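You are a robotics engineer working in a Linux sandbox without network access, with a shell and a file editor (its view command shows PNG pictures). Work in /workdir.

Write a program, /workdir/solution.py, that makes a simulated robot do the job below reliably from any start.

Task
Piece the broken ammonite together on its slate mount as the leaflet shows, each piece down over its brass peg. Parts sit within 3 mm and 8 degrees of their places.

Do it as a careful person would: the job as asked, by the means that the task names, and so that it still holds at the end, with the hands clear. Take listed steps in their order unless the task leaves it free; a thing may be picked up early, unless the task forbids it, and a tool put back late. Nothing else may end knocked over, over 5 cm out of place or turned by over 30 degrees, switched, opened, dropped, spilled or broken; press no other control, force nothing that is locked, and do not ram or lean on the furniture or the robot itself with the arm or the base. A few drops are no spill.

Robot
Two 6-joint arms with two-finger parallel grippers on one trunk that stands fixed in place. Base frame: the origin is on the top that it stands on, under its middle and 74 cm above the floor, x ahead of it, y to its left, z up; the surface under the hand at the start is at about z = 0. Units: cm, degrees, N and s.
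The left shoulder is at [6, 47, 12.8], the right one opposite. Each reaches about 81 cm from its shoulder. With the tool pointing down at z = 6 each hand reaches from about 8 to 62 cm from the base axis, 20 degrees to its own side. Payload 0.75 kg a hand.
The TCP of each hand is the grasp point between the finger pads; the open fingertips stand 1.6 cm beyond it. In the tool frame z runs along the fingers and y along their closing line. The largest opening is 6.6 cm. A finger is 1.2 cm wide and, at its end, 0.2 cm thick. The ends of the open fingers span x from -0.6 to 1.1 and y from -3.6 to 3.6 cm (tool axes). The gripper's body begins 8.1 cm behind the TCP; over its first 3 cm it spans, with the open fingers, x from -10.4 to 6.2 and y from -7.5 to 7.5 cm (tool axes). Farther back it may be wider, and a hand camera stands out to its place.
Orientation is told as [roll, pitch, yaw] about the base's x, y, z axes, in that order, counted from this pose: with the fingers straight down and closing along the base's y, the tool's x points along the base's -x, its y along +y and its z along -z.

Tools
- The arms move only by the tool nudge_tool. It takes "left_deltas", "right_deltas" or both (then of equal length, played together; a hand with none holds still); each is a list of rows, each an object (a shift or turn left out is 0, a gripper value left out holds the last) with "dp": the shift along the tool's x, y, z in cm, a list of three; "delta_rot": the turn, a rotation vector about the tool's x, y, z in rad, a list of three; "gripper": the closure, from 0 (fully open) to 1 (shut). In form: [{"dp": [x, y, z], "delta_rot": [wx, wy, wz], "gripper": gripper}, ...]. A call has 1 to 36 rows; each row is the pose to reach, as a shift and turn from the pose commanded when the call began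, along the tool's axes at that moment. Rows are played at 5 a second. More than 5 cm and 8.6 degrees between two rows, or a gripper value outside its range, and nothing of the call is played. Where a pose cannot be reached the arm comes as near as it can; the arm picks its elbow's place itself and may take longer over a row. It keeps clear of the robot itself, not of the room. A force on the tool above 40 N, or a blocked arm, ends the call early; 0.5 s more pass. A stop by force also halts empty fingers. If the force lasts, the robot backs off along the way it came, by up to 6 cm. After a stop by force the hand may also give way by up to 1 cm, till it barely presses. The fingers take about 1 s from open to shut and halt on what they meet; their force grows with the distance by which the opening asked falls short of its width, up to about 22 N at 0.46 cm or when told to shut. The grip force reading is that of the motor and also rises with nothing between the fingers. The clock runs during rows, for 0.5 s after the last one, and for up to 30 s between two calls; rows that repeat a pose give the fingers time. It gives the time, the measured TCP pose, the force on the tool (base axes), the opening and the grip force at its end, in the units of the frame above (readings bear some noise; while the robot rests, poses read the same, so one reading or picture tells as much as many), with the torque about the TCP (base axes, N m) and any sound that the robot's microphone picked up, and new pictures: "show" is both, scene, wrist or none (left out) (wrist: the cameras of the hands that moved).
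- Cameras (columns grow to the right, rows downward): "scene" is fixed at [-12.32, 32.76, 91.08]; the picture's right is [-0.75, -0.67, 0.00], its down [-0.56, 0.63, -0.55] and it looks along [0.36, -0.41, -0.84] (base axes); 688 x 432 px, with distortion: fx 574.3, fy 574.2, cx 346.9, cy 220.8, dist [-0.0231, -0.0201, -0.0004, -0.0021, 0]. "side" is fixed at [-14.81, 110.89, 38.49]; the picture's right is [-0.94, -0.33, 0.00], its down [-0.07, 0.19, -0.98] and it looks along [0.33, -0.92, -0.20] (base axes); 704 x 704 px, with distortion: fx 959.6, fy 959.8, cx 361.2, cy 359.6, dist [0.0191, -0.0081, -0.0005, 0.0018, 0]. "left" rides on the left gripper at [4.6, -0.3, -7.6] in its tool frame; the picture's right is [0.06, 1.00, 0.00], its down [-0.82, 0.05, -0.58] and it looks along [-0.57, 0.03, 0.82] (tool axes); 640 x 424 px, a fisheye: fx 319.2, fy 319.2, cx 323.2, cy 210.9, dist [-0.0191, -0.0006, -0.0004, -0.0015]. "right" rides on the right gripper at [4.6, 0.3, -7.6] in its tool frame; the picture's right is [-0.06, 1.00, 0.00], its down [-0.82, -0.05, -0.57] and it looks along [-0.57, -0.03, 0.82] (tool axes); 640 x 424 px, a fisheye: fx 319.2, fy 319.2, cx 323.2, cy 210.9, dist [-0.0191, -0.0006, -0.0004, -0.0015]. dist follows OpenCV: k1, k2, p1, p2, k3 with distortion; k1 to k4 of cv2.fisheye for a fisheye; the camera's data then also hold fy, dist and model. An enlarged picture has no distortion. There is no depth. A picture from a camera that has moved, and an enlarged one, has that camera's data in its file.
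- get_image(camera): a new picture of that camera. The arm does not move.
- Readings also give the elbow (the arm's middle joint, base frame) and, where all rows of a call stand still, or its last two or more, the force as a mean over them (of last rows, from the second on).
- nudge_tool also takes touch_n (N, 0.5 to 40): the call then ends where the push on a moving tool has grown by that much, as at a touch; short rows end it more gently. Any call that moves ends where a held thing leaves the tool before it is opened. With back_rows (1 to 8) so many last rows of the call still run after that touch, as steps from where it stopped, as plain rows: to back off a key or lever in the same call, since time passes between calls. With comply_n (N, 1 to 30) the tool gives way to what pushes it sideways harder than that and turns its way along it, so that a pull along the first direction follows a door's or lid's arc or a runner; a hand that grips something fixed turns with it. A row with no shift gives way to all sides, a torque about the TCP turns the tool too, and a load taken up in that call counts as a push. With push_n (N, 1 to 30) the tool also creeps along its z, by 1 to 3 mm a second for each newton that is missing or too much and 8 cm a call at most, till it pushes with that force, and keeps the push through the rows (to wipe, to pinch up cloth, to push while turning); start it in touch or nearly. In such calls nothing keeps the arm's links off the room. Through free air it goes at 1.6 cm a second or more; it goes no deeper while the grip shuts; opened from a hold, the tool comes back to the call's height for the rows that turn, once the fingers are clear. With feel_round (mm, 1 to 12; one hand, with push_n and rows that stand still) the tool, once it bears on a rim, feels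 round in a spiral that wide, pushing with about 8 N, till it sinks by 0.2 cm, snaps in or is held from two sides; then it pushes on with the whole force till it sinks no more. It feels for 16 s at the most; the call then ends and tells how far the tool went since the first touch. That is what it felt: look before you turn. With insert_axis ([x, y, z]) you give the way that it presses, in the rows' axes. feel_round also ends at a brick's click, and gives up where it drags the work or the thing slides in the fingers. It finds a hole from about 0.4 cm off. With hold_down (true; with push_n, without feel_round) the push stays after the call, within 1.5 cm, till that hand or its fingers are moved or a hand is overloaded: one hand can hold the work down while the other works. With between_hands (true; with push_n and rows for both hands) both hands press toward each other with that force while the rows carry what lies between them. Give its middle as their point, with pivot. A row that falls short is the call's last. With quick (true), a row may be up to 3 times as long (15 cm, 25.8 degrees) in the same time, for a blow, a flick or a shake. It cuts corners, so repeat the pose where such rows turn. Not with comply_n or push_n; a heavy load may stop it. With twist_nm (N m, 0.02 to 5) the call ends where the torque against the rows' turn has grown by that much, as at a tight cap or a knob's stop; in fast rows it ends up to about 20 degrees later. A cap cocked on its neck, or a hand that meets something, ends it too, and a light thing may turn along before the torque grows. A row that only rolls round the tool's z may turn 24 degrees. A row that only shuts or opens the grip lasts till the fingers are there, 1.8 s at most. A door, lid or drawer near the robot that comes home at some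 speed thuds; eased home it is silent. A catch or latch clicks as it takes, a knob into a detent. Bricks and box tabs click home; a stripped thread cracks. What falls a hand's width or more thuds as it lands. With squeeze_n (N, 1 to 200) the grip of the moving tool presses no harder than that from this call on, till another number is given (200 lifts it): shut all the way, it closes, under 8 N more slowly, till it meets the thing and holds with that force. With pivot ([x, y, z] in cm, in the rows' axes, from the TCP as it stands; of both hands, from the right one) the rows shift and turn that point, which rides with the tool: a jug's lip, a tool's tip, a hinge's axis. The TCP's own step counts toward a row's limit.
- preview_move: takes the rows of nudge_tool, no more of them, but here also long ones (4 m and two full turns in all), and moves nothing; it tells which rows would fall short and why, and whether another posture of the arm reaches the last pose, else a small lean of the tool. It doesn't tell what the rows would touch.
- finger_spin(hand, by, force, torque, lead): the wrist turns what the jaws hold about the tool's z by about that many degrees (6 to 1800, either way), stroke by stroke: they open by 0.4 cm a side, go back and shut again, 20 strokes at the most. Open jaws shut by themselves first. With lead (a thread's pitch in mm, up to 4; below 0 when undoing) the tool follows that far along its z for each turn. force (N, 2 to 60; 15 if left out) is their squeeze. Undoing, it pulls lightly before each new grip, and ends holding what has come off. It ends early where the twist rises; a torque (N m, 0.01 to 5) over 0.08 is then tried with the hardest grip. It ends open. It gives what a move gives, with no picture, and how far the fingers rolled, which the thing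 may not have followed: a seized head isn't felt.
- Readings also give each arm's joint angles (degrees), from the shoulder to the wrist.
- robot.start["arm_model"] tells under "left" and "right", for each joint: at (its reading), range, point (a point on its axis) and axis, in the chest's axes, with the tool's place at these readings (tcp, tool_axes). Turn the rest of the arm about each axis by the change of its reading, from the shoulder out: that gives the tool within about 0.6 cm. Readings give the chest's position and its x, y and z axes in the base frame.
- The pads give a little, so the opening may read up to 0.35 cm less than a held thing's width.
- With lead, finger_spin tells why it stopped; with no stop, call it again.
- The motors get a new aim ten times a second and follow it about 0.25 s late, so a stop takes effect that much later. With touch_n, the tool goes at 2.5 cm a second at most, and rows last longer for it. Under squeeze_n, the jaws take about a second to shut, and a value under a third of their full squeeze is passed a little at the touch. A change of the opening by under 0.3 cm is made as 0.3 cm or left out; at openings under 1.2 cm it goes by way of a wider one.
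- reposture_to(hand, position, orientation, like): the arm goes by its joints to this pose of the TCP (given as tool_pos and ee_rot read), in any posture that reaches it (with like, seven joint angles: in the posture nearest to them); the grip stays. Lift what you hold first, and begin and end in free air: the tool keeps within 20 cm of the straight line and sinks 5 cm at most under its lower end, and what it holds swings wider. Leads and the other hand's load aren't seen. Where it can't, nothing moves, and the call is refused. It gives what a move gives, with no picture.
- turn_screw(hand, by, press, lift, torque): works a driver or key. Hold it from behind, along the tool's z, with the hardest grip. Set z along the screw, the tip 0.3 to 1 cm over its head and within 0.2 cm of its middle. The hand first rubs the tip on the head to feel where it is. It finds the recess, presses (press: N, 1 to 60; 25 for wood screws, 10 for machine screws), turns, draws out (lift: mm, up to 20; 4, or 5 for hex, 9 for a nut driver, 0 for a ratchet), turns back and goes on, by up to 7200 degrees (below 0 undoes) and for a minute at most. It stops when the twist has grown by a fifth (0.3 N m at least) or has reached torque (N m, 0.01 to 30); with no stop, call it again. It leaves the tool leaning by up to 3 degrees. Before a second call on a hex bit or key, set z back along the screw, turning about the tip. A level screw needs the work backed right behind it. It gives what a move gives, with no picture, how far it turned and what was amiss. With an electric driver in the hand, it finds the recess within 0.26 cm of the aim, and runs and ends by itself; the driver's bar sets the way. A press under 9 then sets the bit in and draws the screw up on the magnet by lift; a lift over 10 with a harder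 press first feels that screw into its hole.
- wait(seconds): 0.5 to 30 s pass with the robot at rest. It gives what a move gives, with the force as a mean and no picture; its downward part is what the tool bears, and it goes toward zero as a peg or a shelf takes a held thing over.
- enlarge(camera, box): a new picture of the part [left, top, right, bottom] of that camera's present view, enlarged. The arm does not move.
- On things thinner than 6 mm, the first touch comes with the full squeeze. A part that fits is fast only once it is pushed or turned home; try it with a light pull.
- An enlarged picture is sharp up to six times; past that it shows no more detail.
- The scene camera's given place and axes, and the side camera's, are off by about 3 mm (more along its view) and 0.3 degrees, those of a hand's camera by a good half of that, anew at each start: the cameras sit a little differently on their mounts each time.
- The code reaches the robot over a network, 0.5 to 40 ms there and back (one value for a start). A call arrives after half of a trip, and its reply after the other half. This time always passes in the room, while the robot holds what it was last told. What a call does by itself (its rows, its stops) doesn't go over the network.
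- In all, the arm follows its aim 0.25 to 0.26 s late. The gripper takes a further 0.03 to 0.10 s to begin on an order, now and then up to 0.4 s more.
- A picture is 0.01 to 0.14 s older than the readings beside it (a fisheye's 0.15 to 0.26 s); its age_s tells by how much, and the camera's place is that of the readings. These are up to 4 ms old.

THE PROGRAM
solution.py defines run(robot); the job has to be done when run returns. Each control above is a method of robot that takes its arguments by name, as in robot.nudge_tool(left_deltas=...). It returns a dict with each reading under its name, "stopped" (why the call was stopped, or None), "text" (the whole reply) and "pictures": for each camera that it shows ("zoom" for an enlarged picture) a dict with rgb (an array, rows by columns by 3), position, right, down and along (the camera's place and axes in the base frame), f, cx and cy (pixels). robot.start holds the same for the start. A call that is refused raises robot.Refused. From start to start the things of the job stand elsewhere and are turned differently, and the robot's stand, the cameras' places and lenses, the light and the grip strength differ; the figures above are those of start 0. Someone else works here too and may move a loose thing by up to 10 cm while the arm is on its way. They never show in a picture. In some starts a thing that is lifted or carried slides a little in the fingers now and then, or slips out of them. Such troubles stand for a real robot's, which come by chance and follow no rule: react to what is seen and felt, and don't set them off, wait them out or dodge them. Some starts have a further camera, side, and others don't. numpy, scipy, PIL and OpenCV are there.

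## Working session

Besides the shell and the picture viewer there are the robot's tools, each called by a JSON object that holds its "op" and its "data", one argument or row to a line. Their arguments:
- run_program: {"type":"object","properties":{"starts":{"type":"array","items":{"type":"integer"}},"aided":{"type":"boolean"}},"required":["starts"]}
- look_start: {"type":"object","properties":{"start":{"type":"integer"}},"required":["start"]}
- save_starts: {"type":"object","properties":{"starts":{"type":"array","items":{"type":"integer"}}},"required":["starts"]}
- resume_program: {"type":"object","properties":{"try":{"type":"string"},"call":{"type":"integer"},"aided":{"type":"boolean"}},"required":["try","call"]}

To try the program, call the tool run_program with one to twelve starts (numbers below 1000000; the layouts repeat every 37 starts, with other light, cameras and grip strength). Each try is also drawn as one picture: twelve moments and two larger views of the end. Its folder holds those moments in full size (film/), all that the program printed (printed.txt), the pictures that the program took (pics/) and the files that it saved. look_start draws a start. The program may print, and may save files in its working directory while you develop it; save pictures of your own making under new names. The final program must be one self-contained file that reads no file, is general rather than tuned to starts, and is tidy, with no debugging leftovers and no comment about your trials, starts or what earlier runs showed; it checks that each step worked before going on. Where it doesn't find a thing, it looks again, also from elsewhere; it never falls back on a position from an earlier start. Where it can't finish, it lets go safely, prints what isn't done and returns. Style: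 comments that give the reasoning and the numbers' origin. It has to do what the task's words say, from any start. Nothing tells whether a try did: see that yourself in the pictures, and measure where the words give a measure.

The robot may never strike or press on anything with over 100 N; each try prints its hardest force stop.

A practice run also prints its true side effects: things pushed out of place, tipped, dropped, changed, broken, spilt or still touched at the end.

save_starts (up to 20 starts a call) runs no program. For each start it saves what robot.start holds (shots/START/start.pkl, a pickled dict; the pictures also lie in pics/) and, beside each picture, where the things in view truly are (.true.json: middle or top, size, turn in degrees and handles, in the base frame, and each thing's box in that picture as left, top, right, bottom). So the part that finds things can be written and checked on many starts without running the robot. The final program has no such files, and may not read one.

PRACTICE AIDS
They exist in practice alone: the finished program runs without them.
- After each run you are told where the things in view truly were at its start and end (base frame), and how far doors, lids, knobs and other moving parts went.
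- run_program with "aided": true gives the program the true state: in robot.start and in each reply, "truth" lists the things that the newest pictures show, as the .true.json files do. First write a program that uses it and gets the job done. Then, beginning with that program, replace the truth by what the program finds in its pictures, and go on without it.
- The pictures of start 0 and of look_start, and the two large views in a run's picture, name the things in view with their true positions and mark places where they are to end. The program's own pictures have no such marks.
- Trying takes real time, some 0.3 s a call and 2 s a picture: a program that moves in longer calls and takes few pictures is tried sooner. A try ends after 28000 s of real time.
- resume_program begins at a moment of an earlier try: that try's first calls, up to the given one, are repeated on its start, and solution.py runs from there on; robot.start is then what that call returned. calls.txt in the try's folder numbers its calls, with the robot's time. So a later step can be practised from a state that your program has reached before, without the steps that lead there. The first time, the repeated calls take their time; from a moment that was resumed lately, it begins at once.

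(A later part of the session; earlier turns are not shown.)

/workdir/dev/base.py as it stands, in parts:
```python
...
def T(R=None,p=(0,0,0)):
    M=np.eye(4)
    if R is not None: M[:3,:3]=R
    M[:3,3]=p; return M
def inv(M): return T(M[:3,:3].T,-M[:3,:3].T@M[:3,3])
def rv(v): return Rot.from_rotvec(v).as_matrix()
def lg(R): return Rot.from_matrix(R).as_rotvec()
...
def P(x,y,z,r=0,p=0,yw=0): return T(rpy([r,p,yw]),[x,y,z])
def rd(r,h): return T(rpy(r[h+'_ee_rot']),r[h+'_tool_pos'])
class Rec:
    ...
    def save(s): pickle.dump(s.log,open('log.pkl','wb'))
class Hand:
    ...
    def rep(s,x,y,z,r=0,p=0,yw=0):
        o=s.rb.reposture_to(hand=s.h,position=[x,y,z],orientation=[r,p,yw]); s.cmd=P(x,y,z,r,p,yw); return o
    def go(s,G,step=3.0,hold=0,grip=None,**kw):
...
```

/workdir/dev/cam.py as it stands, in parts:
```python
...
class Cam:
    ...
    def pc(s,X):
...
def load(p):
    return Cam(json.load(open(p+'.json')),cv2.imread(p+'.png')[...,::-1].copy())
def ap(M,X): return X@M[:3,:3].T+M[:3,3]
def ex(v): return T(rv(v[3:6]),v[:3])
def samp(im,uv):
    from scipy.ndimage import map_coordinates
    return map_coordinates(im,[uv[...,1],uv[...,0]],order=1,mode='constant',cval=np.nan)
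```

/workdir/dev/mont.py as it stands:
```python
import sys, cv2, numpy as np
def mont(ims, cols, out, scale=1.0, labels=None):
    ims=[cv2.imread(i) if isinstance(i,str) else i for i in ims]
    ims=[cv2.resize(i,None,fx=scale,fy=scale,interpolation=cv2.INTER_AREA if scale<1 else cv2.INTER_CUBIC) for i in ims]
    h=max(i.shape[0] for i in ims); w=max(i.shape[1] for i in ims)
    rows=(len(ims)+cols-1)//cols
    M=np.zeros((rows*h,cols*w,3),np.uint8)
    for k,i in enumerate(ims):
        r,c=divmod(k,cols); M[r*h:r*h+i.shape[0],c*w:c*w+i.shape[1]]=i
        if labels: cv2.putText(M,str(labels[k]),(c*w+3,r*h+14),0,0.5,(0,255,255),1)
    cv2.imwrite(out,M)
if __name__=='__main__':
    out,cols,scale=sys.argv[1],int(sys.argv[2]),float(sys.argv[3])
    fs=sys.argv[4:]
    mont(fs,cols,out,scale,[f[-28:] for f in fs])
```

View /workdir/dev/v/a.png

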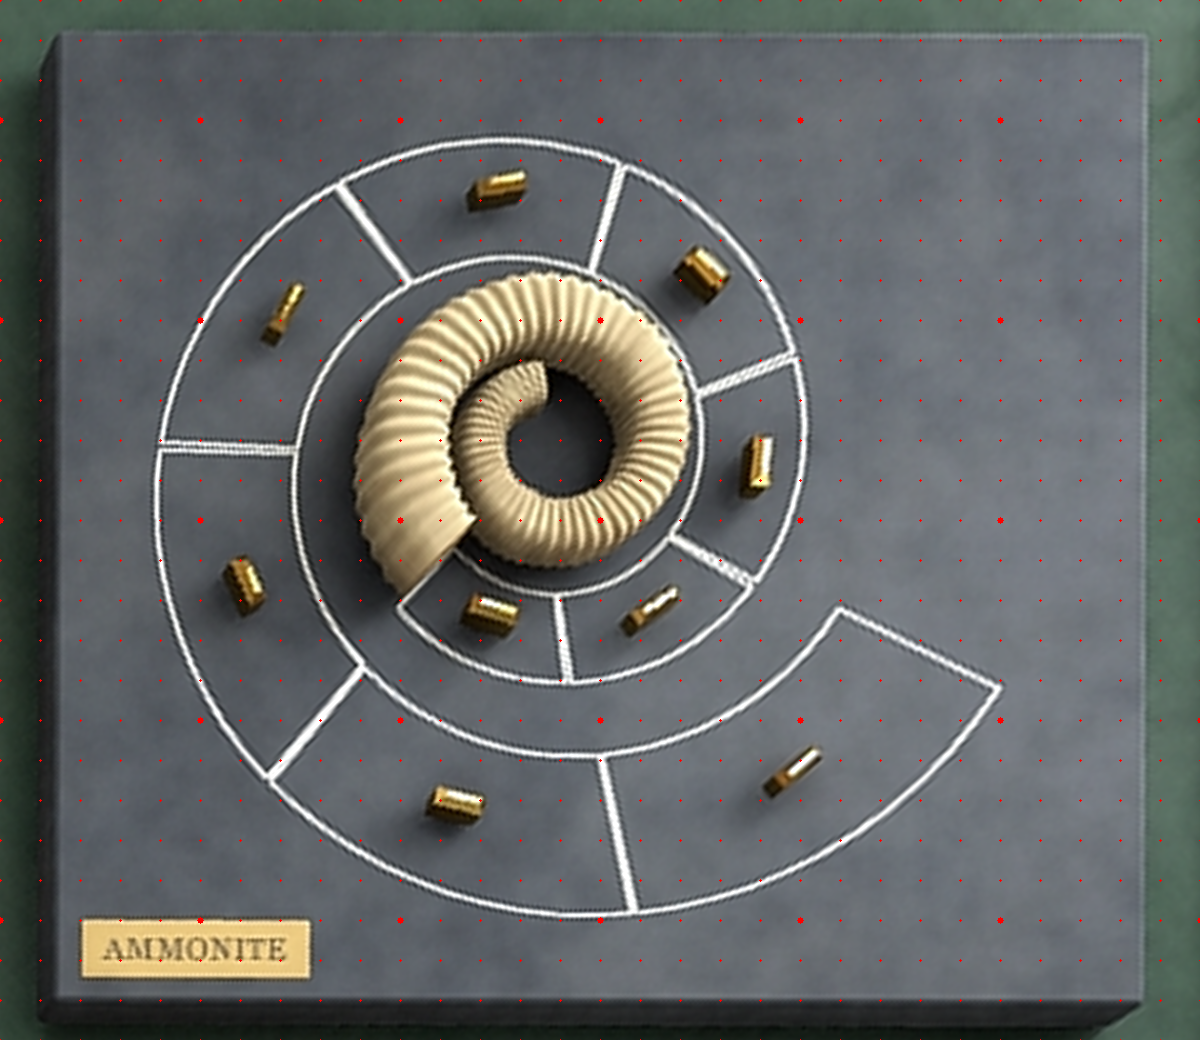

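```bash
cd /workdir/dev; cat > fitm.py <<'E'
import sys; sys.path.insert(0,'/workdir/dev')
from cam import *
from scipy.optimize import least_squares
import glob
np.set_printoptions(precision=4,suppress=True,linewidth=170)
px=lambda a:np.array([[(u-600)/40,(520-v)/40] for u,v in a])
outer=px([(400,605),(568,682),(752,583),(795,357),(622,165),(340,185),(162,445),(270,778),(635,912),(1000,688)])
inner=px([(456,551),(557,594),(672,538),(698,395),(594,272),(408,282),(296,450),(363,666),(603,755),(839,608)])
def ang(p,c): return np.unwrap(np.arctan2(p[:,1]-c[1],p[:,0]-c[0]))
def rad(q,t,side):
    a=q[2:5] if side else q[5:8]
    return np.exp(a[0]+a[1]*t+a[2]*t*t)
def f(q):
    o=[]
    for side,p in ((1,outer),(0,inner)):
        o.append(np.hypot(*(p-q[:2]).T)-rad(q,ang(p,q),side))
    o.append(3*(ang(outer,q)-ang(inner,q)))
    return np.concatenate(o)
q=least_squares(f,[-1.4,1.7,1.9,.11,0,1.3,.11,0]).x
cuts=ang(outer,q); print(q,np.degrees(cuts))
q=np.r_[q,cuts,np.zeros(10),-13,-7.2,-11.5,-10.0]
def model(q):
    Ps=[];Ts=[];K=[]
    cuts=q[8:18]
    def pt(t,r): return np.stack([q[0]+r*np.cos(t),q[1]+r*np.sin(t),0*r],-1)
    for side in (0,1):
        for i in range(9):
            t=cuts[i]+(cuts[i+1]-cuts[i])*np.linspace(.1,.9,12)
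            a=pt(t,rad(q,t,side)); b=pt(t+1e-3,rad(q,t+1e-3,side)); Ps.append(a);Ts.append(b-a);K+=[side]*12
    for i in range(10):
        t=cuts[i]; u=np.linspace(.2,.8,6); r=rad(q,t,0)*(1-u)+rad(q,t,1)*u
        a=pt(t,r)+np.outer((u-.5)*q[18+i],[-np.sin(t),np.cos(t),0]); Ps.append(a);Ts.append(pt(t,r+.01)-pt(t,r));K+=[2]*6
    Ts=np.vstack(Ts); return np.vstack(Ps),Ts/np.linalg.norm(Ts,axis=1)[:,None],np.array(K)
def meas(c,CM,X,Tn,w,K):
    g=c.g
    u=c.pc(ap(CM,X)); d=c.pc(ap(CM,X+.01*Tn))-u; sc=np.linalg.norm(d,axis=1)*100; d/=np.linalg.norm(d,axis=1)[:,None]; n=np.c_[-d[:,1],d[:,0]]
    s=np.arange(-w-8,w+8.01,.5); pr=samp(g,u[:,None]+s[None,:,None]*n[:,None])
    ok=np.isfinite(pr).all(1); off=np.zeros(len(X))
    from scipy.ndimage import gaussian_filter1d as gf
    for i in np.where(ok)[0]:
        sg=max(1.0,sc[i]*(0.12 if K[i]==2 else 0.05))*2
        r=-gf(pr[i],sg,order=2,mode='nearest',truncate=5)*sg*sg; j=16+np.argmax(r[16:-16])
        if r[j]<12 or j==16 or j==len(s)-17: ok[i]=False; continue
        off[i]=s[j]+.5*.5*(r[j-1]-r[j+1])/(r[j-1]-2*r[j]+r[j+1])
    return ok,u+off[:,None]*n,n
M2=np.load('M2.npy')
fs=[f[:-4] for f in sorted(glob.glob('../runs/004_start0/pics/*zoom.png'))[:5]+sorted(glob.glob('../runs/004_start0/pics/*right.png'))]
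cams=[]
X,Tn,K=model(q)
from scipy.ndimage import distance_transform_edt
for fn in fs:
    c=load(fn); c.g=c.rgb.min(2).astype(float); c.fn=fn
    M0=M2 if 'zoom' in fn else T(rv([0,0,-np.pi/2]),[32.5,-6,1.5])
    CM=inv(c.T)@M0
    if 'right' in fn and len(cams)>5: CM=corr@CM
    th=cv2.morphologyEx(c.rgb.min(2),cv2.MORPH_TOPHAT,np.ones((9,9)))
    D=np.minimum(distance_transform_edt(~((th>45)&(c.rgb.max(2).astype(int)-c.rgb.min(2)<35))),12)
    best=min(((np.nanmean(samp(D,c.pc(ap(ex([0,0,0,a,b,e])@CM,X)))),a,b,e) for a in np.arange(-.1,.101,.01) for b in np.arange(-.1,.101,.01) for e in (-.04,0,.04))) if 'right' in fn else (0,0,0,0)
    CM=ex([0,0,0,*best[1:]])@CM
    for w in (14,10,6,3,3):
        ok,u,n=meas(c,CM,X,Tn,w,K)
        v=least_squares(lambda v:np.r_[((c.pc(ap(CM@ex(v),X))-u)*n).sum(1)[ok],v[3:5]*(1000 if 'zoom' in fn else 0)],np.zeros(6),loss='cauchy',f_scale=w/5); CM=CM@ex(v.x)
    print(fn[-10:],ok.sum(),np.median(abs(v.fun)).round(2)); c.CM=CM; cams.append(c); corr=CM@inv(M0)@c.T
for c in cams[1:5]: c.CM=cams[0].CM
for it in range(2):
    X,Tn,K=model(q); ms=[meas(c,c.CM,X,Tn,8 if it==0 and 'zoom' in c.fn else 3,K) for c in cams]
    nq=len(q)
    def res(x,split=False):
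        X=model(x[:nq])[0]; o=[]
        for i,(c,(ok,u,n)) in enumerate(zip(cams,ms)):
            j=max(0,i-4); v=x[nq+6*j:nq+6*j+6]
            o.append(((c.pc(ap(c.CM@ex(v),X))-u)*n).sum(1)[ok])
        if split: return o
        o.append(x[[nq,nq+1,nq+2,nq+5]]*1000); o.append((x[28:32]-q[28:32]))
        return np.concatenate(o)
    r=least_squares(res,np.r_[q,np.zeros(6*(len(cams)-4))],loss='soft_l1',f_scale=.2,max_nfev=25,x_scale='jac')
    print([round(float(np.median(abs(a))),2) for a in res(r.x,True)])
    q=r.x[:nq]
    for i,c in enumerate(cams): j=max(0,i-4); c.CM=c.CM@ex(r.x[nq+6*j:nq+6*j+6])
print(q[:8]); print(np.degrees(q[8:18]),np.diff(np.degrees(q[8:18]))); print(q[18:28])
t=q[8:18]; ro,ri=rad(q,t,1),rad(q,t,0); print(ro,ri,(ro+ri)/2,(ro-ri)/2,sep='\n')
print(np.diff(np.log(ro+ri))/np.diff(t),np.diff(np.log(ro-ri))/np.diff(t))
pickle.dump((q,[(c.fn,c.CM) for c in cams]),open('fitm.pkl','wb'))
E
time python3 fitm.py
```

```text
[-1.5376  1.5282  1.885   0.114   0.0002  1.4199  0.1278 -0.0011] [-133.4637  -82.4673  -30.1731   21.6606   74.1373  125.9337  177.89    229.9248  282.0229  333.5964]
s/004_zoom 271 0.27
s/005_zoom 135 0.42
s/006_zoom 116 0.35
s/007_zoom 126 0.45
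s/008_zoom 121 0.36
/000_right 219 0.32
/016_right 249 0.34
/019_right 225 0.35
/023_right 225 0.36
/026_right 212 0.35
/030_right 217 0.43
/034_right 206 0.35
/037_right 214 0.35
/041_right 214 0.32
/045_right 216 0.33
/048_right 233 0.35
/052_right 221 0.37
/056_right 217 0.44
/059_right 209 0.45
/063_right 198 0.29
/066_right 189 0.25
/070_right 215 0.36
[0.3, 0.18, 0.15, 0.24, 0.16, 0.09, 0.09, 0.09, 0.1, 0.11, 0.12, 0.1, 0.09, 0.11, 0.11, 0.09, 0.11, 0.1, 0.11, 0.11, 0.09, 0.11]
[0.3, 0.15, 0.13, 0.21, 0.16, 0.08, 0.09, 0.08, 0.09, 0.1, 0.11, 0.09, 0.09, 0.11, 0.11, 0.09, 0.11, 0.1, 0.1, 0.09, 0.08, 0.11]
[-1.5622  1.4891  1.8898  0.113   0.0002  1.4061  0.1267 -0.0004]
[-133.286   -82.0968  -30.0606   21.9882   73.924   125.9437  177.9829  229.915   281.9634  333.5964] [51.1892 52.0362 52.0488 51.9358 52.0197 52.0392 51.9322 52.0484 51.633 ]
[ 0.0049 -0.0059  0.0022  0.0086 -0.0047  0.0199  0.0128  0.001  -0.0061 -0.0117]
[ 5.0928  5.6307  6.2373  6.9113  7.6583  8.4895  9.4138 10.439  11.5816 12.8417]
[3.0327 3.4003 3.8174 4.2831 4.8014 5.38   6.0247 6.741  7.5395 8.4199]
[ 4.0627  4.5155  5.0274  5.5972  6.2298  6.9347  7.7193  8.59    9.5606 10.6308]
[1.0301 1.1152 1.21   1.3141 1.4284 1.5548 1.6945 1.849  2.021  2.2109]
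[0.1183 0.1182 0.1182 0.1181 0.1181 0.118  0.1179 0.1178 0.1177] [0.0889 0.0898 0.0909 0.0921 0.0933 0.0948 0.0963 0.0979 0.0996]
real	0m12.265s
user	0m17.474s
sys	0m0.148s
```

```bash
cd /workdir/dev; cat > kin.py <<'E'
from cam import *
np.set_printoptions(precision=2,suppress=True,linewidth=190)
IDX=[0,1,3,4,5,6]
class Kin:
    def __init__(s,m,chest=(0,0,12.8)):
        s.at=np.radians(np.array(m['at'])[IDX]); s.p=np.array(m['point'])[IDX]+chest; a=np.array(m['axis'])[IDX]; s.a=a/np.linalg.norm(a,axis=1)[:,None]
        u,_,v=np.linalg.svd(np.array(m['tool_axes']).T); s.T0=T(u@v,np.array(m['tcp'])+chest)
    def fk(s,q,jac=False):
        M=np.eye(4); ax=[];pt=[]
        for i in range(6):
            ax.append(M[:3,:3]@s.a[i]); pt.append(ap(M,s.p[i]))
            R=rv(s.a[i]*(q[i]-s.at[i])); M=M@T(R,s.p[i]-R@s.p[i])
        M=M@s.T0
        if not jac: return M
        ax=np.array(ax); return M,np.vstack([np.cross(ax,M[:3,3]-np.array(pt)).T,ax.T])
    def ik(s,G,q):
        q=np.array(q,float)
        for _ in range(30):
            M,J=s.fk(q,True); e=np.r_[G[:3,3]-M[:3,3],lg(G[:3,:3]@M[:3,:3].T)]
            d=np.linalg.lstsq(J,e,rcond=1e-6)[0]; q+=d*min(1,.3/(abs(d).max()+1e-12))
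            if abs(d).max()<1e-7: break
        return q
def qr(r,h): return np.radians(np.array(r[h+'_joint angles'])[IDX])
E
cat > /tmp/a.py <<'E'
import sys; sys.path.insert(0,'/workdir/dev')
from kin import *
log=pickle.load(open('../runs/004_start0/log.pkl','rb'))
q,cm=pickle.load(open('fitm.pkl','rb')); cm=cm[6:]
K=Kin(log[0][2]['arm_model']['right']); M0=T(rv([0,0,-np.pi/2]),[32.5,-6,1.5]); i=0; qp=None
for n,kw,r,tag in log:
    if tag: cmd=tag[2]; r0=r
    if n=='wait': last=r
    if n=='get_image':
        c=Cam(r['pictures']['right']); Tr=rd(last,'right'); HE=inv(Tr)@c.T
        true=M0@inv(cm[i][1])@inv(HE); i+=1
        qq=qr(last,'right'); qi=K.ik(Tr,qq); qc=K.ik(cmd,qq); qt=K.ik(true,qq)
        print(i,'dq',np.degrees(qi-qp).round(0) if qp is not None else None,'cmd-q',np.degrees(qc-qi),'settle',np.array(last['right_tool_pos'])-r0['right_tool_pos'],'fk',K.fk(qq)[:3,3]-Tr[:3,3]); qp=qi
        print('      true-read',true[:3,3]-Tr[:3,3],np.degrees(lg(true[:3,:3]@Tr[:3,:3].T)),'joint',np.degrees(qt-qi),'HE',HE[:3,3])
E
python3 /tmp/a.py
```

```text
1 dq None cmd-q [ 0.14 -0.59 -0.22  0.35  0.2  -0.08] settle [-0.01  0.01  0.01] fk [ 0.01 -0.06  0.03]
      true-read [0.12 0.05 0.62] [-0.38  1.28 -4.51] joint [-0.89 -0.8   0.8   2.4  -0.92  4.52] HE [ 4.57  0.23 -7.6 ]
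2 dq [  0.  -0.  16.  -3. -12.  -7.] cmd-q [ 0.09 -2.68 -0.09  0.21 -0.   -0.27] settle [-0.01  0.    0.02] fk [-0.02  0.01 -0.  ]
      true-read [0.13 0.11 0.5 ] [-0.61  1.11 -5.05] joint [-0.9  -0.84  1.05  2.29 -1.05  4.43] HE [ 4.57  0.26 -7.58]
3 dq [  5. -11.  19. -11. -18.  -1.] cmd-q [ 0.16 -2.65  0.09  0.13 -0.23  0.14] settle [-0.01  0.    0.02] fk [-0.03 -0.01  0.01]
      true-read [-0.04  0.12  0.38] [ 0.22  1.17 -5.72] joint [-0.81 -0.82  1.    2.27 -0.97  4.54] HE [ 4.6   0.25 -7.55]
4 dq [  9. -10.  17. -15. -20.   9.] cmd-q [ 0.37 -2.33 -0.06 -0.53 -0.18  0.55] settle [-0.02  0.    0.01] fk [0.   0.01 0.04]
      true-read [-0.25  0.01  0.19] [ 1.32  1.29 -6.08] joint [-0.6  -0.76  0.88  2.08 -0.76  4.79] HE [ 4.62  0.26 -7.52]
5 dq [-2.  2.  0. -0. -4. -2.] cmd-q [-0.07 -0.3  -0.07 -0.24 -0.23  0.02] settle [ 0.   -0.02 -0.04] fk [-0.02 -0.   -0.01]
      true-read [-0.22 -0.04  0.18] [ 1.51  1.33 -6.12] joint [-0.63 -0.85  1.06  2.08 -0.92  4.74] HE [ 4.6   0.27 -7.51]
6 dq [ -2.  -3.   7.  -0.  -1. -47.] cmd-q [-0.1  -2.2  -0.19  0.01  0.04  0.01] settle [ 0.   -0.01  0.02] fk [-0.01 -0.06 -0.03]
      true-read [-0.24 -0.12  0.15] [ 1.48  1.1  -6.2 ] joint [-0.7  -0.97  1.26  2.08 -1.    4.65] HE [ 4.66  0.22 -7.54]
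7 dq [ -2.   0.  -3.  -0.   1. -47.] cmd-q [-0.13 -0.39 -0.37  0.05 -0.18 -0.15] settle [0.02 0.02 0.01] fk [-0.03  0.01  0.01]
      true-read [-0.19 -0.15  0.17] [ 1.6   1.21 -6.08] joint [-0.79 -0.97  1.23  2.11 -0.94  4.53] HE [ 4.67  0.26 -7.53]
8 dq [ -2.   5.  -8.   0.   3. -47.] cmd-q [-0.11 -0.26 -0.65  0.    0.2  -0.11] settle [0.11 0.   0.03] fk [-0.05 -0.01 -0.05]
      true-read [-0.05 -0.18  0.19] [ 1.67  1.1  -5.99] joint [-0.9  -0.93  1.18  2.02 -0.97  4.45] HE [ 4.67  0.28 -7.54]
9 dq [  0.   4.  -7.  -0.   3. -44.] cmd-q [ 0.16 -0.27 -0.63  0.04  0.18 -0.15] settle [0.01 0.03 0.01] fk [-0.01 -0.03  0.  ]
      true-read [ 0.   -0.16  0.2 ] [ 1.74  1.04 -5.88] joint [-0.88 -0.96  1.27  1.98 -1.13  4.47] HE [ 4.68  0.28 -7.52]
10 dq [ 2. -9. 10.  0.  1. 91.] cmd-q [ 0.26 -2.47  0.12 -0.03 -0.01  0.55] settle [-0.03 -0.02  0.02] fk [-0.03  0.02  0.02]
      true-read [-0.21 -0.14  0.21] [ 1.66  1.13 -5.88] joint [-0.8  -1.08  1.31  2.13 -1.    4.49] HE [ 4.64  0.27 -7.52]
11 dq [ 6. -0.  2.  0. -3. 96.] cmd-q [ 0.19 -0.44 -0.32 -0.06  0.04  0.4 ] settle [-0.02 -0.01 -0.04] fk [-0.    0.01  0.03]
      true-read [-0.28 -0.01  0.19] [ 1.47  1.38 -5.99] joint [-0.56 -0.83  0.97  2.05 -0.83  4.81] HE [ 4.6   0.26 -7.54]
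12 dq [-0.  8. -9. -0.  1. 45.] cmd-q [-0.11 -0.17 -0.85  0.15  0.04  0.05] settle [0.03 0.01 0.  ] fk [-0.04  0.04 -0.  ]
      true-read [-0.13  0.04  0.15] [ 1.46  1.35 -5.94] joint [-0.63 -0.63  0.77  2.03 -0.83  4.73] HE [ 4.63  0.27 -7.54]
13 dq [ -1.   6. -10.   0.   4.  44.] cmd-q [-0.13 -0.15 -0.99 -0.01  0.55  0.37] settle [0.03 0.02 0.  ] fk [ 0.03 -0.    0.03]
      true-read [-0.02  0.05  0.17] [ 1.59  1.33 -5.76] joint [-0.71 -0.64  0.82  2.01 -0.96  4.62] HE [ 4.61  0.3  -7.53]
14 dq [  2.  10. -17.  -0.   8.   2.] cmd-q [ 0.08 -0.51 -0.41  0.11  0.08  0.17] settle [-0.01  0.02  0.  ] fk [-0.02  0.02 -0.01]
      true-read [0.04 0.1  0.16] [ 1.55  1.39 -5.42] joint [-0.71 -0.55  0.72  2.   -0.95  4.55] HE [ 4.62  0.3  -7.52]
15 dq [  1.  12. -22.   0.  10.   1.] cmd-q [ 0.07 -0.74 -0.04  0.09 -0.07  0.18] settle [-0.01  0.02  0.  ] fk [-0.02  0.01  0.04]
      true-read [0.1  0.17 0.14] [ 1.49  1.47 -5.01] joint [-0.71 -0.33  0.39  2.04 -0.8   4.51] HE [ 4.63  0.31 -7.51]
16 dq [ -2. -33.  57.  -0. -23. -92.] cmd-q [-0.33 -2.55  0.31  0.14 -0.53 -0.44] settle [ 0.01 -0.02  0.01] fk [0.01 0.02 0.02]
      true-read [-0.3  -0.02  0.16] [ 1.37  1.25 -6.04] joint [-0.55 -0.85  1.06  2.07 -0.88  4.83] HE [ 4.57  0.28 -7.56]
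```

```bash
cd /workdir
(cat dev/base.py; echo "def ap(M,X): return X@M[:3,:3].T+M[:3,3]"; tail -n +2 dev/kin.py) > dev/hdr.py
cat dev/hdr.py > solution.py; cat >> solution.py <<'E'
def run(robot):
    rb=Rec(robot)
    try:
        L=Hand(rb,'left'); R=Hand(rb,'right')
        L.rep(30,35,22); R.rep(30,-30,22)
        K=Kin(robot.start['arm_model']['right'])
        for pose in (P(32,-3,11),P(25,-30,11)):
            o=R.go(pose,hold=2); q0=K.ik(pose,qr(o,'right'))
            amp=np.radians([0.1,0.3,0.2,0.2,0.2,0.2])
            for k in list(range(1,9))+list(range(7,-9,-1))+list(range(-7,9)):
                R.go(K.fk(q0+amp*k))
        R.go(P(24.3,-26.7,9,0,0,-8),hold=3,show='wrist')
        R.go(P(24.5,-26.6,6,0,0,-8),step=1,hold=3,show='wrist')
        print(R.go(P(24.5,-26.6,3.4,0,0,-8),step=1,hold=3,show='wrist')['text'])
        print(R.go(R.cmd,grip=1,hold=3,show='wrist')['text'])
        print(R.go(P(24.5,-26.6,12,0,0,-8),hold=3,show='wrist')['text'])
        rb.enlarge(camera='right',box=[150,0,500,350])
        c=robot.start['pictures']['side']
        for a in [(30,-5,22,0,0,20),(30,-5,22,0,0,110),(30,-5,22,0,0,-70),(30,5,25,95,0,20),(30,5,25,70,0,20),(30,5,25,95,0,0)]:
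            R.rep(*a); o=rb.wait(seconds=.5); X=ap(rd(o,'right'),np.array([0,0,1.]))-c['position']
            u=c['cx']+c['f']*(X@c['right'])/(X@c['along']); v=c['cy']+c['f']*(X@c['down'])/(X@c['along'])
            if a[5]==20 and a[3]==0: L.rep(25,65,22)
            rb.enlarge(camera='side',box=[u-50,v-50,u+50,v+50])
    finally: rb.save()
E
```

```text
(no output)
```

{"op": "run_program", "data": {
  "starts": [0],
  "aided": true
}}

```text
start 0: the program ran to its end; ended at 98 s after 109 calls; force stops 0; side effects: fossil piece is still touched; picture: runs/005_start0/film.png
truly, at the start (base frame, cm): slate mount middle [32.5, -6.0, 1.8], turned -90.0 degrees; ammonite piece middle [43.2, -37.7, 2.8], turned -158.0 degrees; ammonite piece middle [39.3, 26.0, 2.7], turned 10.0 degrees; ammonite piece middle [26.1, 17.4, 2.5], turned -110.0 degrees; ammonite piece middle [24.3, -26.7, 2.4], turned 166.0 degrees; ammonite piece middle [36.5, -28.0, 2.2], turned -146.0 degrees; ammonite piece middle [42.8, 18.2, 2.1], turned 39.0 degrees; ammonite piece middle [25.8, -39.7, 2.0], turned -30.0 degrees; ammonite piece middle [29.1, 27.4, 1.9], turned 46.0 degrees; ammonite piece middle [34.7, 11.3, 1.8], turned -33.0 degrees; fossil board middle [33.5, 21.5, 0.4], turned -90.0 degrees; ammonite leaflet middle [61.5, -7.1, 13.3], turned -91.0 degrees; fossil board middle [33.5, -33.5, 0.4], turned -90.0 degrees
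truly, at the end (base frame, cm): slate mount middle [32.5, -6.0, 1.8], turned -90.0 degrees; ammonite piece middle [43.2, -37.7, 2.8], turned -158.0 degrees; ammonite piece middle [39.3, 26.0, 2.7], turned 10.0 degrees; ammonite piece middle [26.1, 17.4, 2.5], turned -110.0 degrees; ammonite piece middle [31.7, 5.5, 22.7], turned 176.0 degrees; ammonite piece middle [36.5, -28.0, 2.2], turned -146.0 degrees; ammonite piece middle [42.8, 18.2, 2.1], turned 39.0 degrees; ammonite piece middle [25.8, -39.7, 2.0], turned -30.0 degrees; ammonite piece middle [29.1, 27.4, 1.9], turned 46.0 degrees; ammonite piece middle [34.7, 11.3, 1.8], turned -33.0 degrees; fossil board middle [33.5, 21.5, 0.4], turned -90.0 degrees; ammonite leaflet middle [61.5, -7.1, 13.3], turned -91.0 degrees; fossil board middle [33.5, -33.5, 0.4], turned -90.0 degrees
time_s: 72.5
left_tool_pos: [29.97, 34.98, 21.51]
left_ee_rot: [0.3, 0.8, 0.1]
left_wrist_force: [1.0, 0.9, 0.2]
left_mean force: [0.36, -0.48, -0.18]
left_wrist_torque: [-0.01, -0.05, 0.02]
left_grip_width: 6.6
left_finger_force: 0.1
left_joint angles: [26.6, -16.6, 0.0, 109.9, 0.1, 87.5, 26.7]
left_elbow: [3.49, 48.29, 43.28]
right_tool_pos: [24.37, -26.52, 3.44]
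right_ee_rot: [0.0, 0.3, -8.0]
right_wrist_force: [-0.3, 1.0, 3.5]
right_mean force: [0.13, 0.58, 2.68]
right_wrist_torque: [-0.1, 0.17, -0.05]
right_grip_width: 6.6
right_finger_force: 0.0
right_joint angles: [48.0, -2.1, 0.0, 132.8, 0.3, 49.5, 55.7]
right_elbow: [9.21, -43.41, 42.99]
right joints allow a turn about the tool's z of: [120.0, -230.0]
chest position: [-0.01, 0.01, 12.78]
chest axes: [[1.0, 0.0, 0.0], [0.0, 1.0, 0.0], [0.0, 0.0, 1.0]]
time_s: 74.4
left_tool_pos: [29.97, 34.98, 21.51]
left_ee_rot: [0.3, 0.8, 0.1]
left_wrist_force: [0.1, -0.3, -0.3]
left_mean force: [0.36, -0.19, 0.03]
left_wrist_torque: [0.01, 0.01, 0.02]
left_grip_width: 6.6
left_finger_force: 0.2
left_joint angles: [26.6, -16.6, 0.0, 109.9, 0.1, 87.5, 26.7]
left_elbow: [3.49, 48.29, 43.28]
right_tool_pos: [24.38, -26.54, 3.29]
right_ee_rot: [0.0, 0.2, -8.0]
right_wrist_force: [0.2, 2.0, 6.1]
right_mean force: [0.17, 1.26, 5.13]
right_wrist_torque: [0.0, 0.07, 0.04]
right_grip_width: 3.15
right_finger_force: 22.3
right_joint angles: [47.9, -1.9, 0.0, 133.0, 0.3, 49.1, 55.7]
right_elbow: [9.3, -43.3, 43.0]
right joints allow a turn about the tool's z of: [120.0, -230.0]
chest position: [-0.01, 0.01, 12.78]
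chest axes: [[1.0, 0.0, 0.0001], [0.0, 1.0, -0.0001], [-0.0001, 0.0001, 1.0]]
time_s: 76.2
left_tool_pos: [29.97, 34.98, 21.51]
left_ee_rot: [0.3, 0.7, 0.1]
left_wrist_force: [0.6, -0.3, 0.7]
left_mean force: [0.24, -0.65, 0.06]
left_wrist_torque: [0.02, 0.02, -0.02]
left_grip_width: 6.6
left_finger_force: 0.0
left_joint angles: [26.6, -16.6, 0.0, 109.9, 0.1, 87.5, 26.7]
left_elbow: [3.49, 48.29, 43.28]
right_tool_pos: [24.26, -26.76, 10.81]
right_ee_rot: [-1.6, 1.3, -8.0]
right_wrist_force: [0.6, 0.5, -5.4]
right_mean force: [0.32, 0.68, -4.96]
right_wrist_torque: [0.14, -0.08, -0.02]
right_grip_width: 3.15
right_finger_force: 22.3
right_joint angles: [47.8, -9.8, 0.0, 124.6, 0.2, 67.3, 55.7]
right_elbow: [6.5, -46.4, 43.42]
right joints allow a turn about the tool's z of: [120.0, -230.0]
chest position: [-0.01, 0.01, 12.78]
chest axes: [[1.0, 0.0, 0.0], [0.0, 1.0, 0.0], [0.0, 0.0, 1.0]]
```

```bash
cd /workdir; python3 dev/mont.py dev/v/a.png 4 0.62 $(ls runs/005_start0/pics/*.png | tail -12); cd dev; cat > /tmp/a.py <<'E'
import sys; sys.path.insert(0,'/workdir/dev')
from kin import *
log=pickle.load(open('../runs/005_start0/log.pkl','rb'))
K=Kin(log[0][2]['arm_model']['right']); rows=[]
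for n,kw,r,tag in log:
    if tag:
        qq=qr(r,'right'); rows.append((np.degrees(K.ik(tag[2],qq)),np.degrees(K.ik(rd(r,'right'),qq)),r['right_wrist_force']))
im=np.full((600,1800,3),255,np.uint8)
for b in range(2):
    R=rows[41*b:41*b+41]; c=np.array([r[0] for r in R]); q=np.array([r[1] for r in R]); q-=c[0]; c=c-c[0]
    for j in range(6):
        sc=[100,30,60,60,60,60][j]; o=np.array([150+300*j,150+300*b])
        cv2.line(im,tuple(o+[-140,140]),tuple(o+[140,-140]),(200,200,200)); cv2.line(im,tuple(o+[-sc,0]),tuple(o+[sc,0]),(0,200,0))
        p=(np.c_[c[:,j],-q[:,j]]*sc+o).astype(np.int32); cv2.polylines(im,[p],False,(255,0,0))
        for a in p: cv2.circle(im,tuple(map(int,a)),2,(0,0,255),-1)
    print((c-q)[[6,7,8,22,23,24,38,39,40]]); print(np.array([r[2] for r in R])[[8,24,40]])
cv2.imwrite('v/b.png',im)
E
python3 /tmp/a.py
```

```text
[[ 0.12 -0.39 -0.18  0.3   0.24  0.15]
 [ 0.23 -0.24 -0.02  0.01  0.25  0.34]
 [ 0.21 -0.21 -0.07  0.19  0.4   0.47]
 [-0.1  -2.89 -0.42 -0.43 -0.42 -0.2 ]
 [-0.16 -2.9  -0.41 -0.07 -0.3  -0.33]
 [-0.09 -2.77 -0.34 -0.26 -0.11  0.06]
 [ 0.08 -0.21 -0.33  0.05  0.43  0.04]
 [ 0.12 -0.42 -0.19  0.24  0.18  0.13]
 [ 0.23 -0.37 -0.08 -0.07  0.2   0.44]]
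[[ 0.2 -0.1  1.1]
 [ 2.6  7.3 -0.4]
 [-1.  -2.3  1. ]]
[[-0.09 -0.06  0.06  0.06  0.35 -0.14]
 [-0.06 -0.08  0.2   0.2   0.3   0.04]
 [ 0.06 -0.01  0.09  0.01  0.39  0.16]
 [-0.09 -1.53 -0.65 -0.13 -0.1   0.18]
 [-0.22 -1.46 -0.75  0.08 -0.16 -0.01]
 [-0.02 -1.51 -0.71 -0.13 -0.21  0.1 ]
 [-0.11  0.1  -0.02  0.15  0.35 -0.1 ]
 [ 0.03  0.15  0.02 -0.03  0.32  0.12]
 [ 0.02 -0.04  0.01  0.18  0.36  0.25]]
[[ 0.8  0.8  2.1]
 [-1.   0.9 -3.1]
 [ 0.5  0.   1.2]]
```

View /workdir/dev/v/a.png

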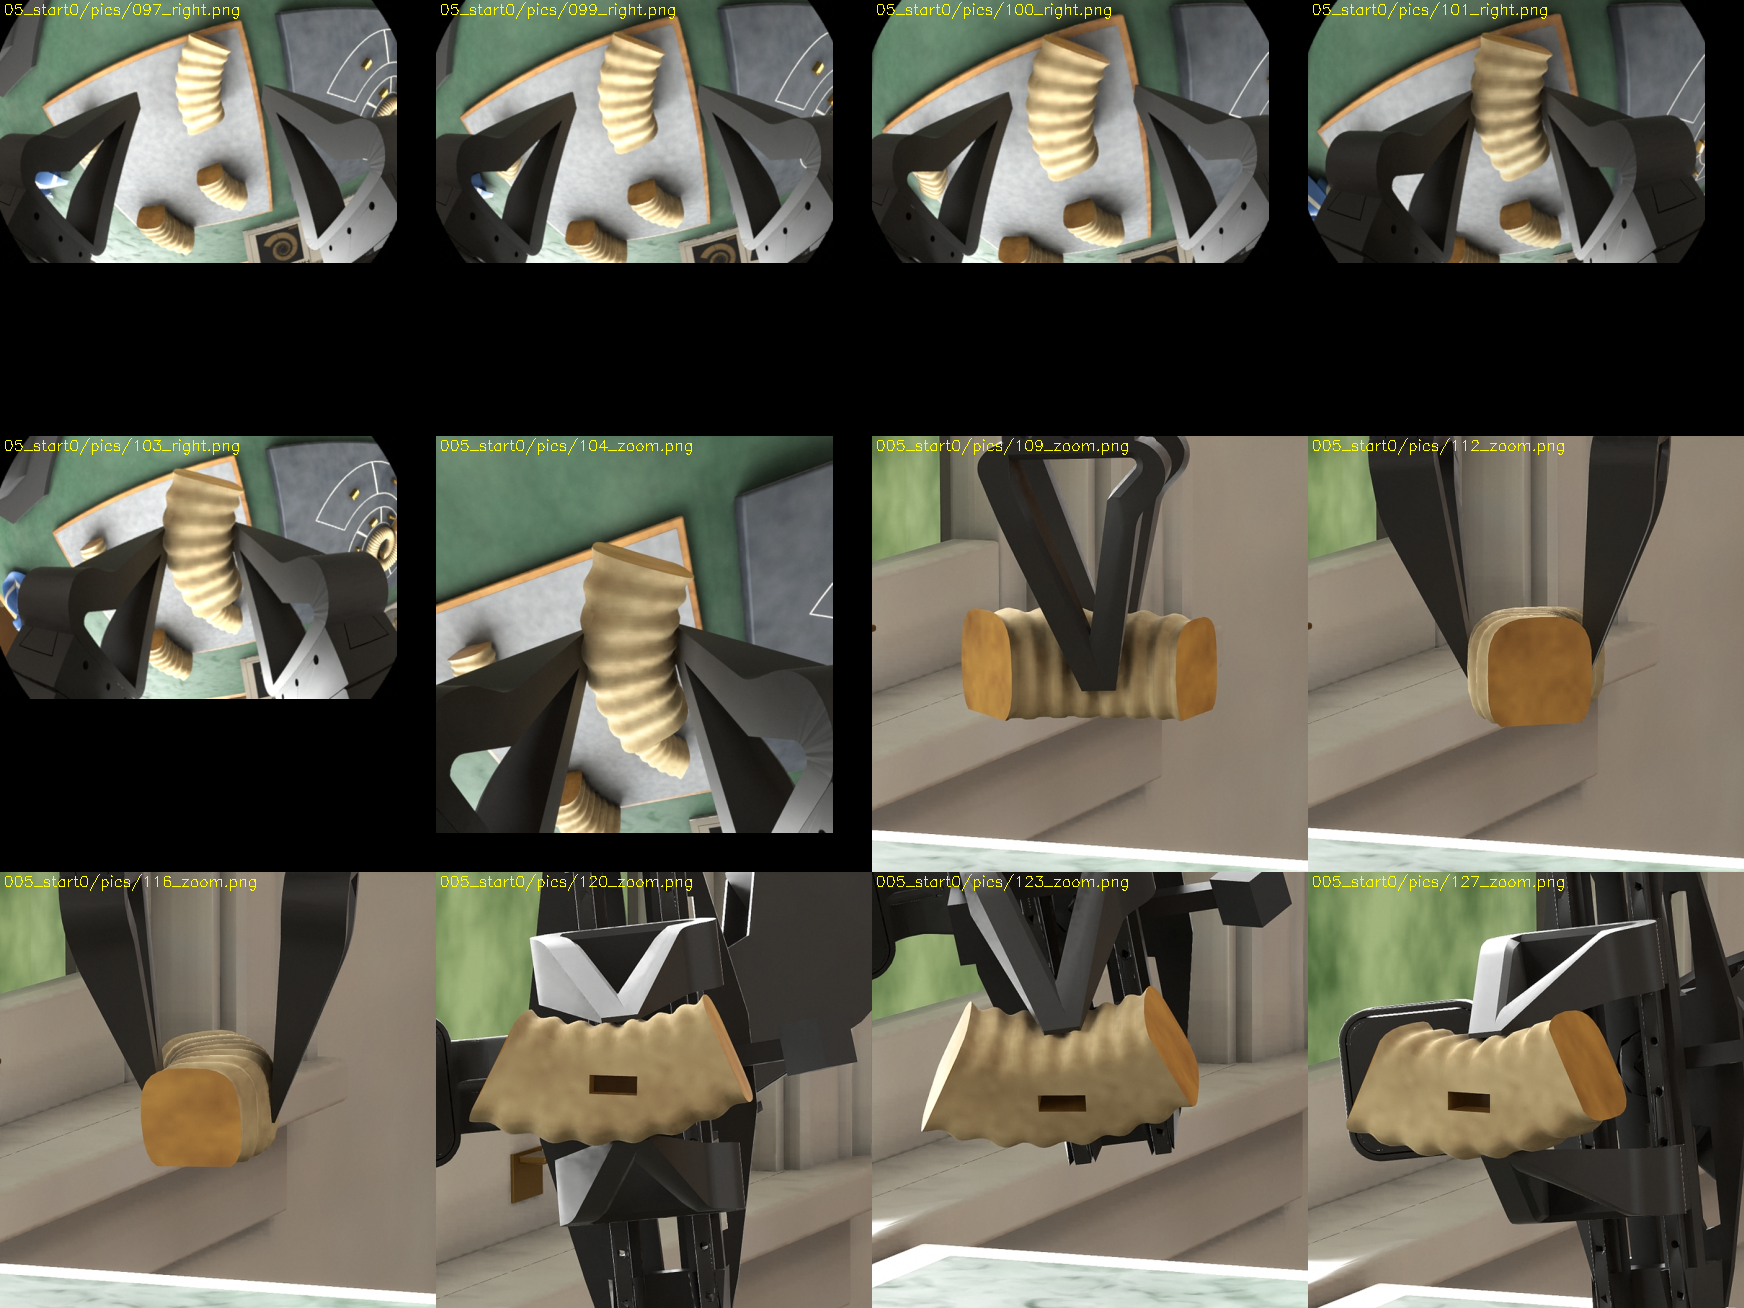

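View /workdir/dev/v/b.png

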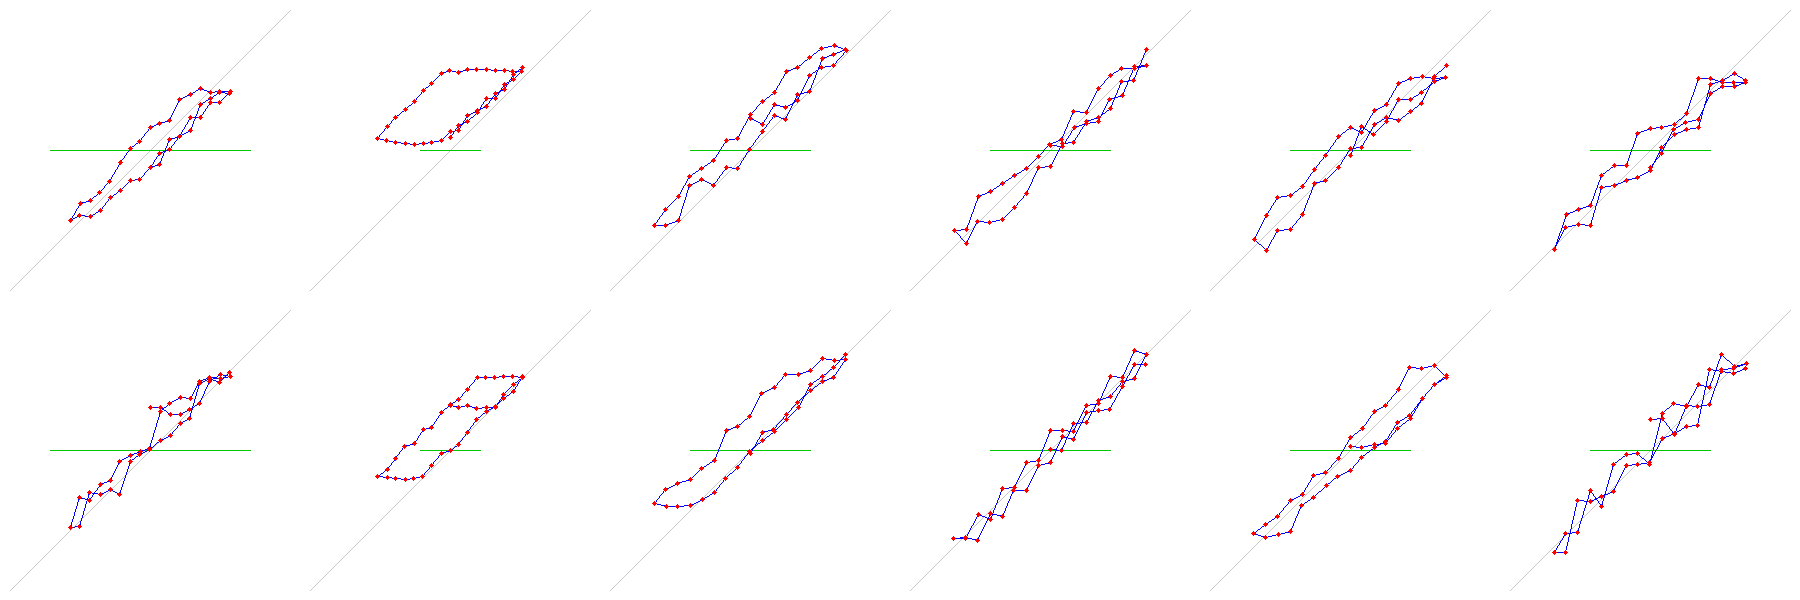

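```bash
cd /workdir
cat > /tmp/a.py <<'E'
import sys; sys.path.insert(0,'/workdir/dev')
from mont import *
d='runs/005_start0/pics/'
mont([cv2.imread(d+'120_zoom.png')[170:460,40:530],cv2.imread(d+'109_zoom.png')[220:510,110:600],cv2.resize(cv2.imread(d+'112_zoom.png')[270:480,200:520],None,fx=1.38,fy=1.38),cv2.resize(cv2.imread(d+'116_zoom.png')[250:480,180:500],None,fx=1.26,fy=1.26)],2,'dev/v/a.png',1.7)
E
python3 /tmp/a.py
```

```text
(no output)
```

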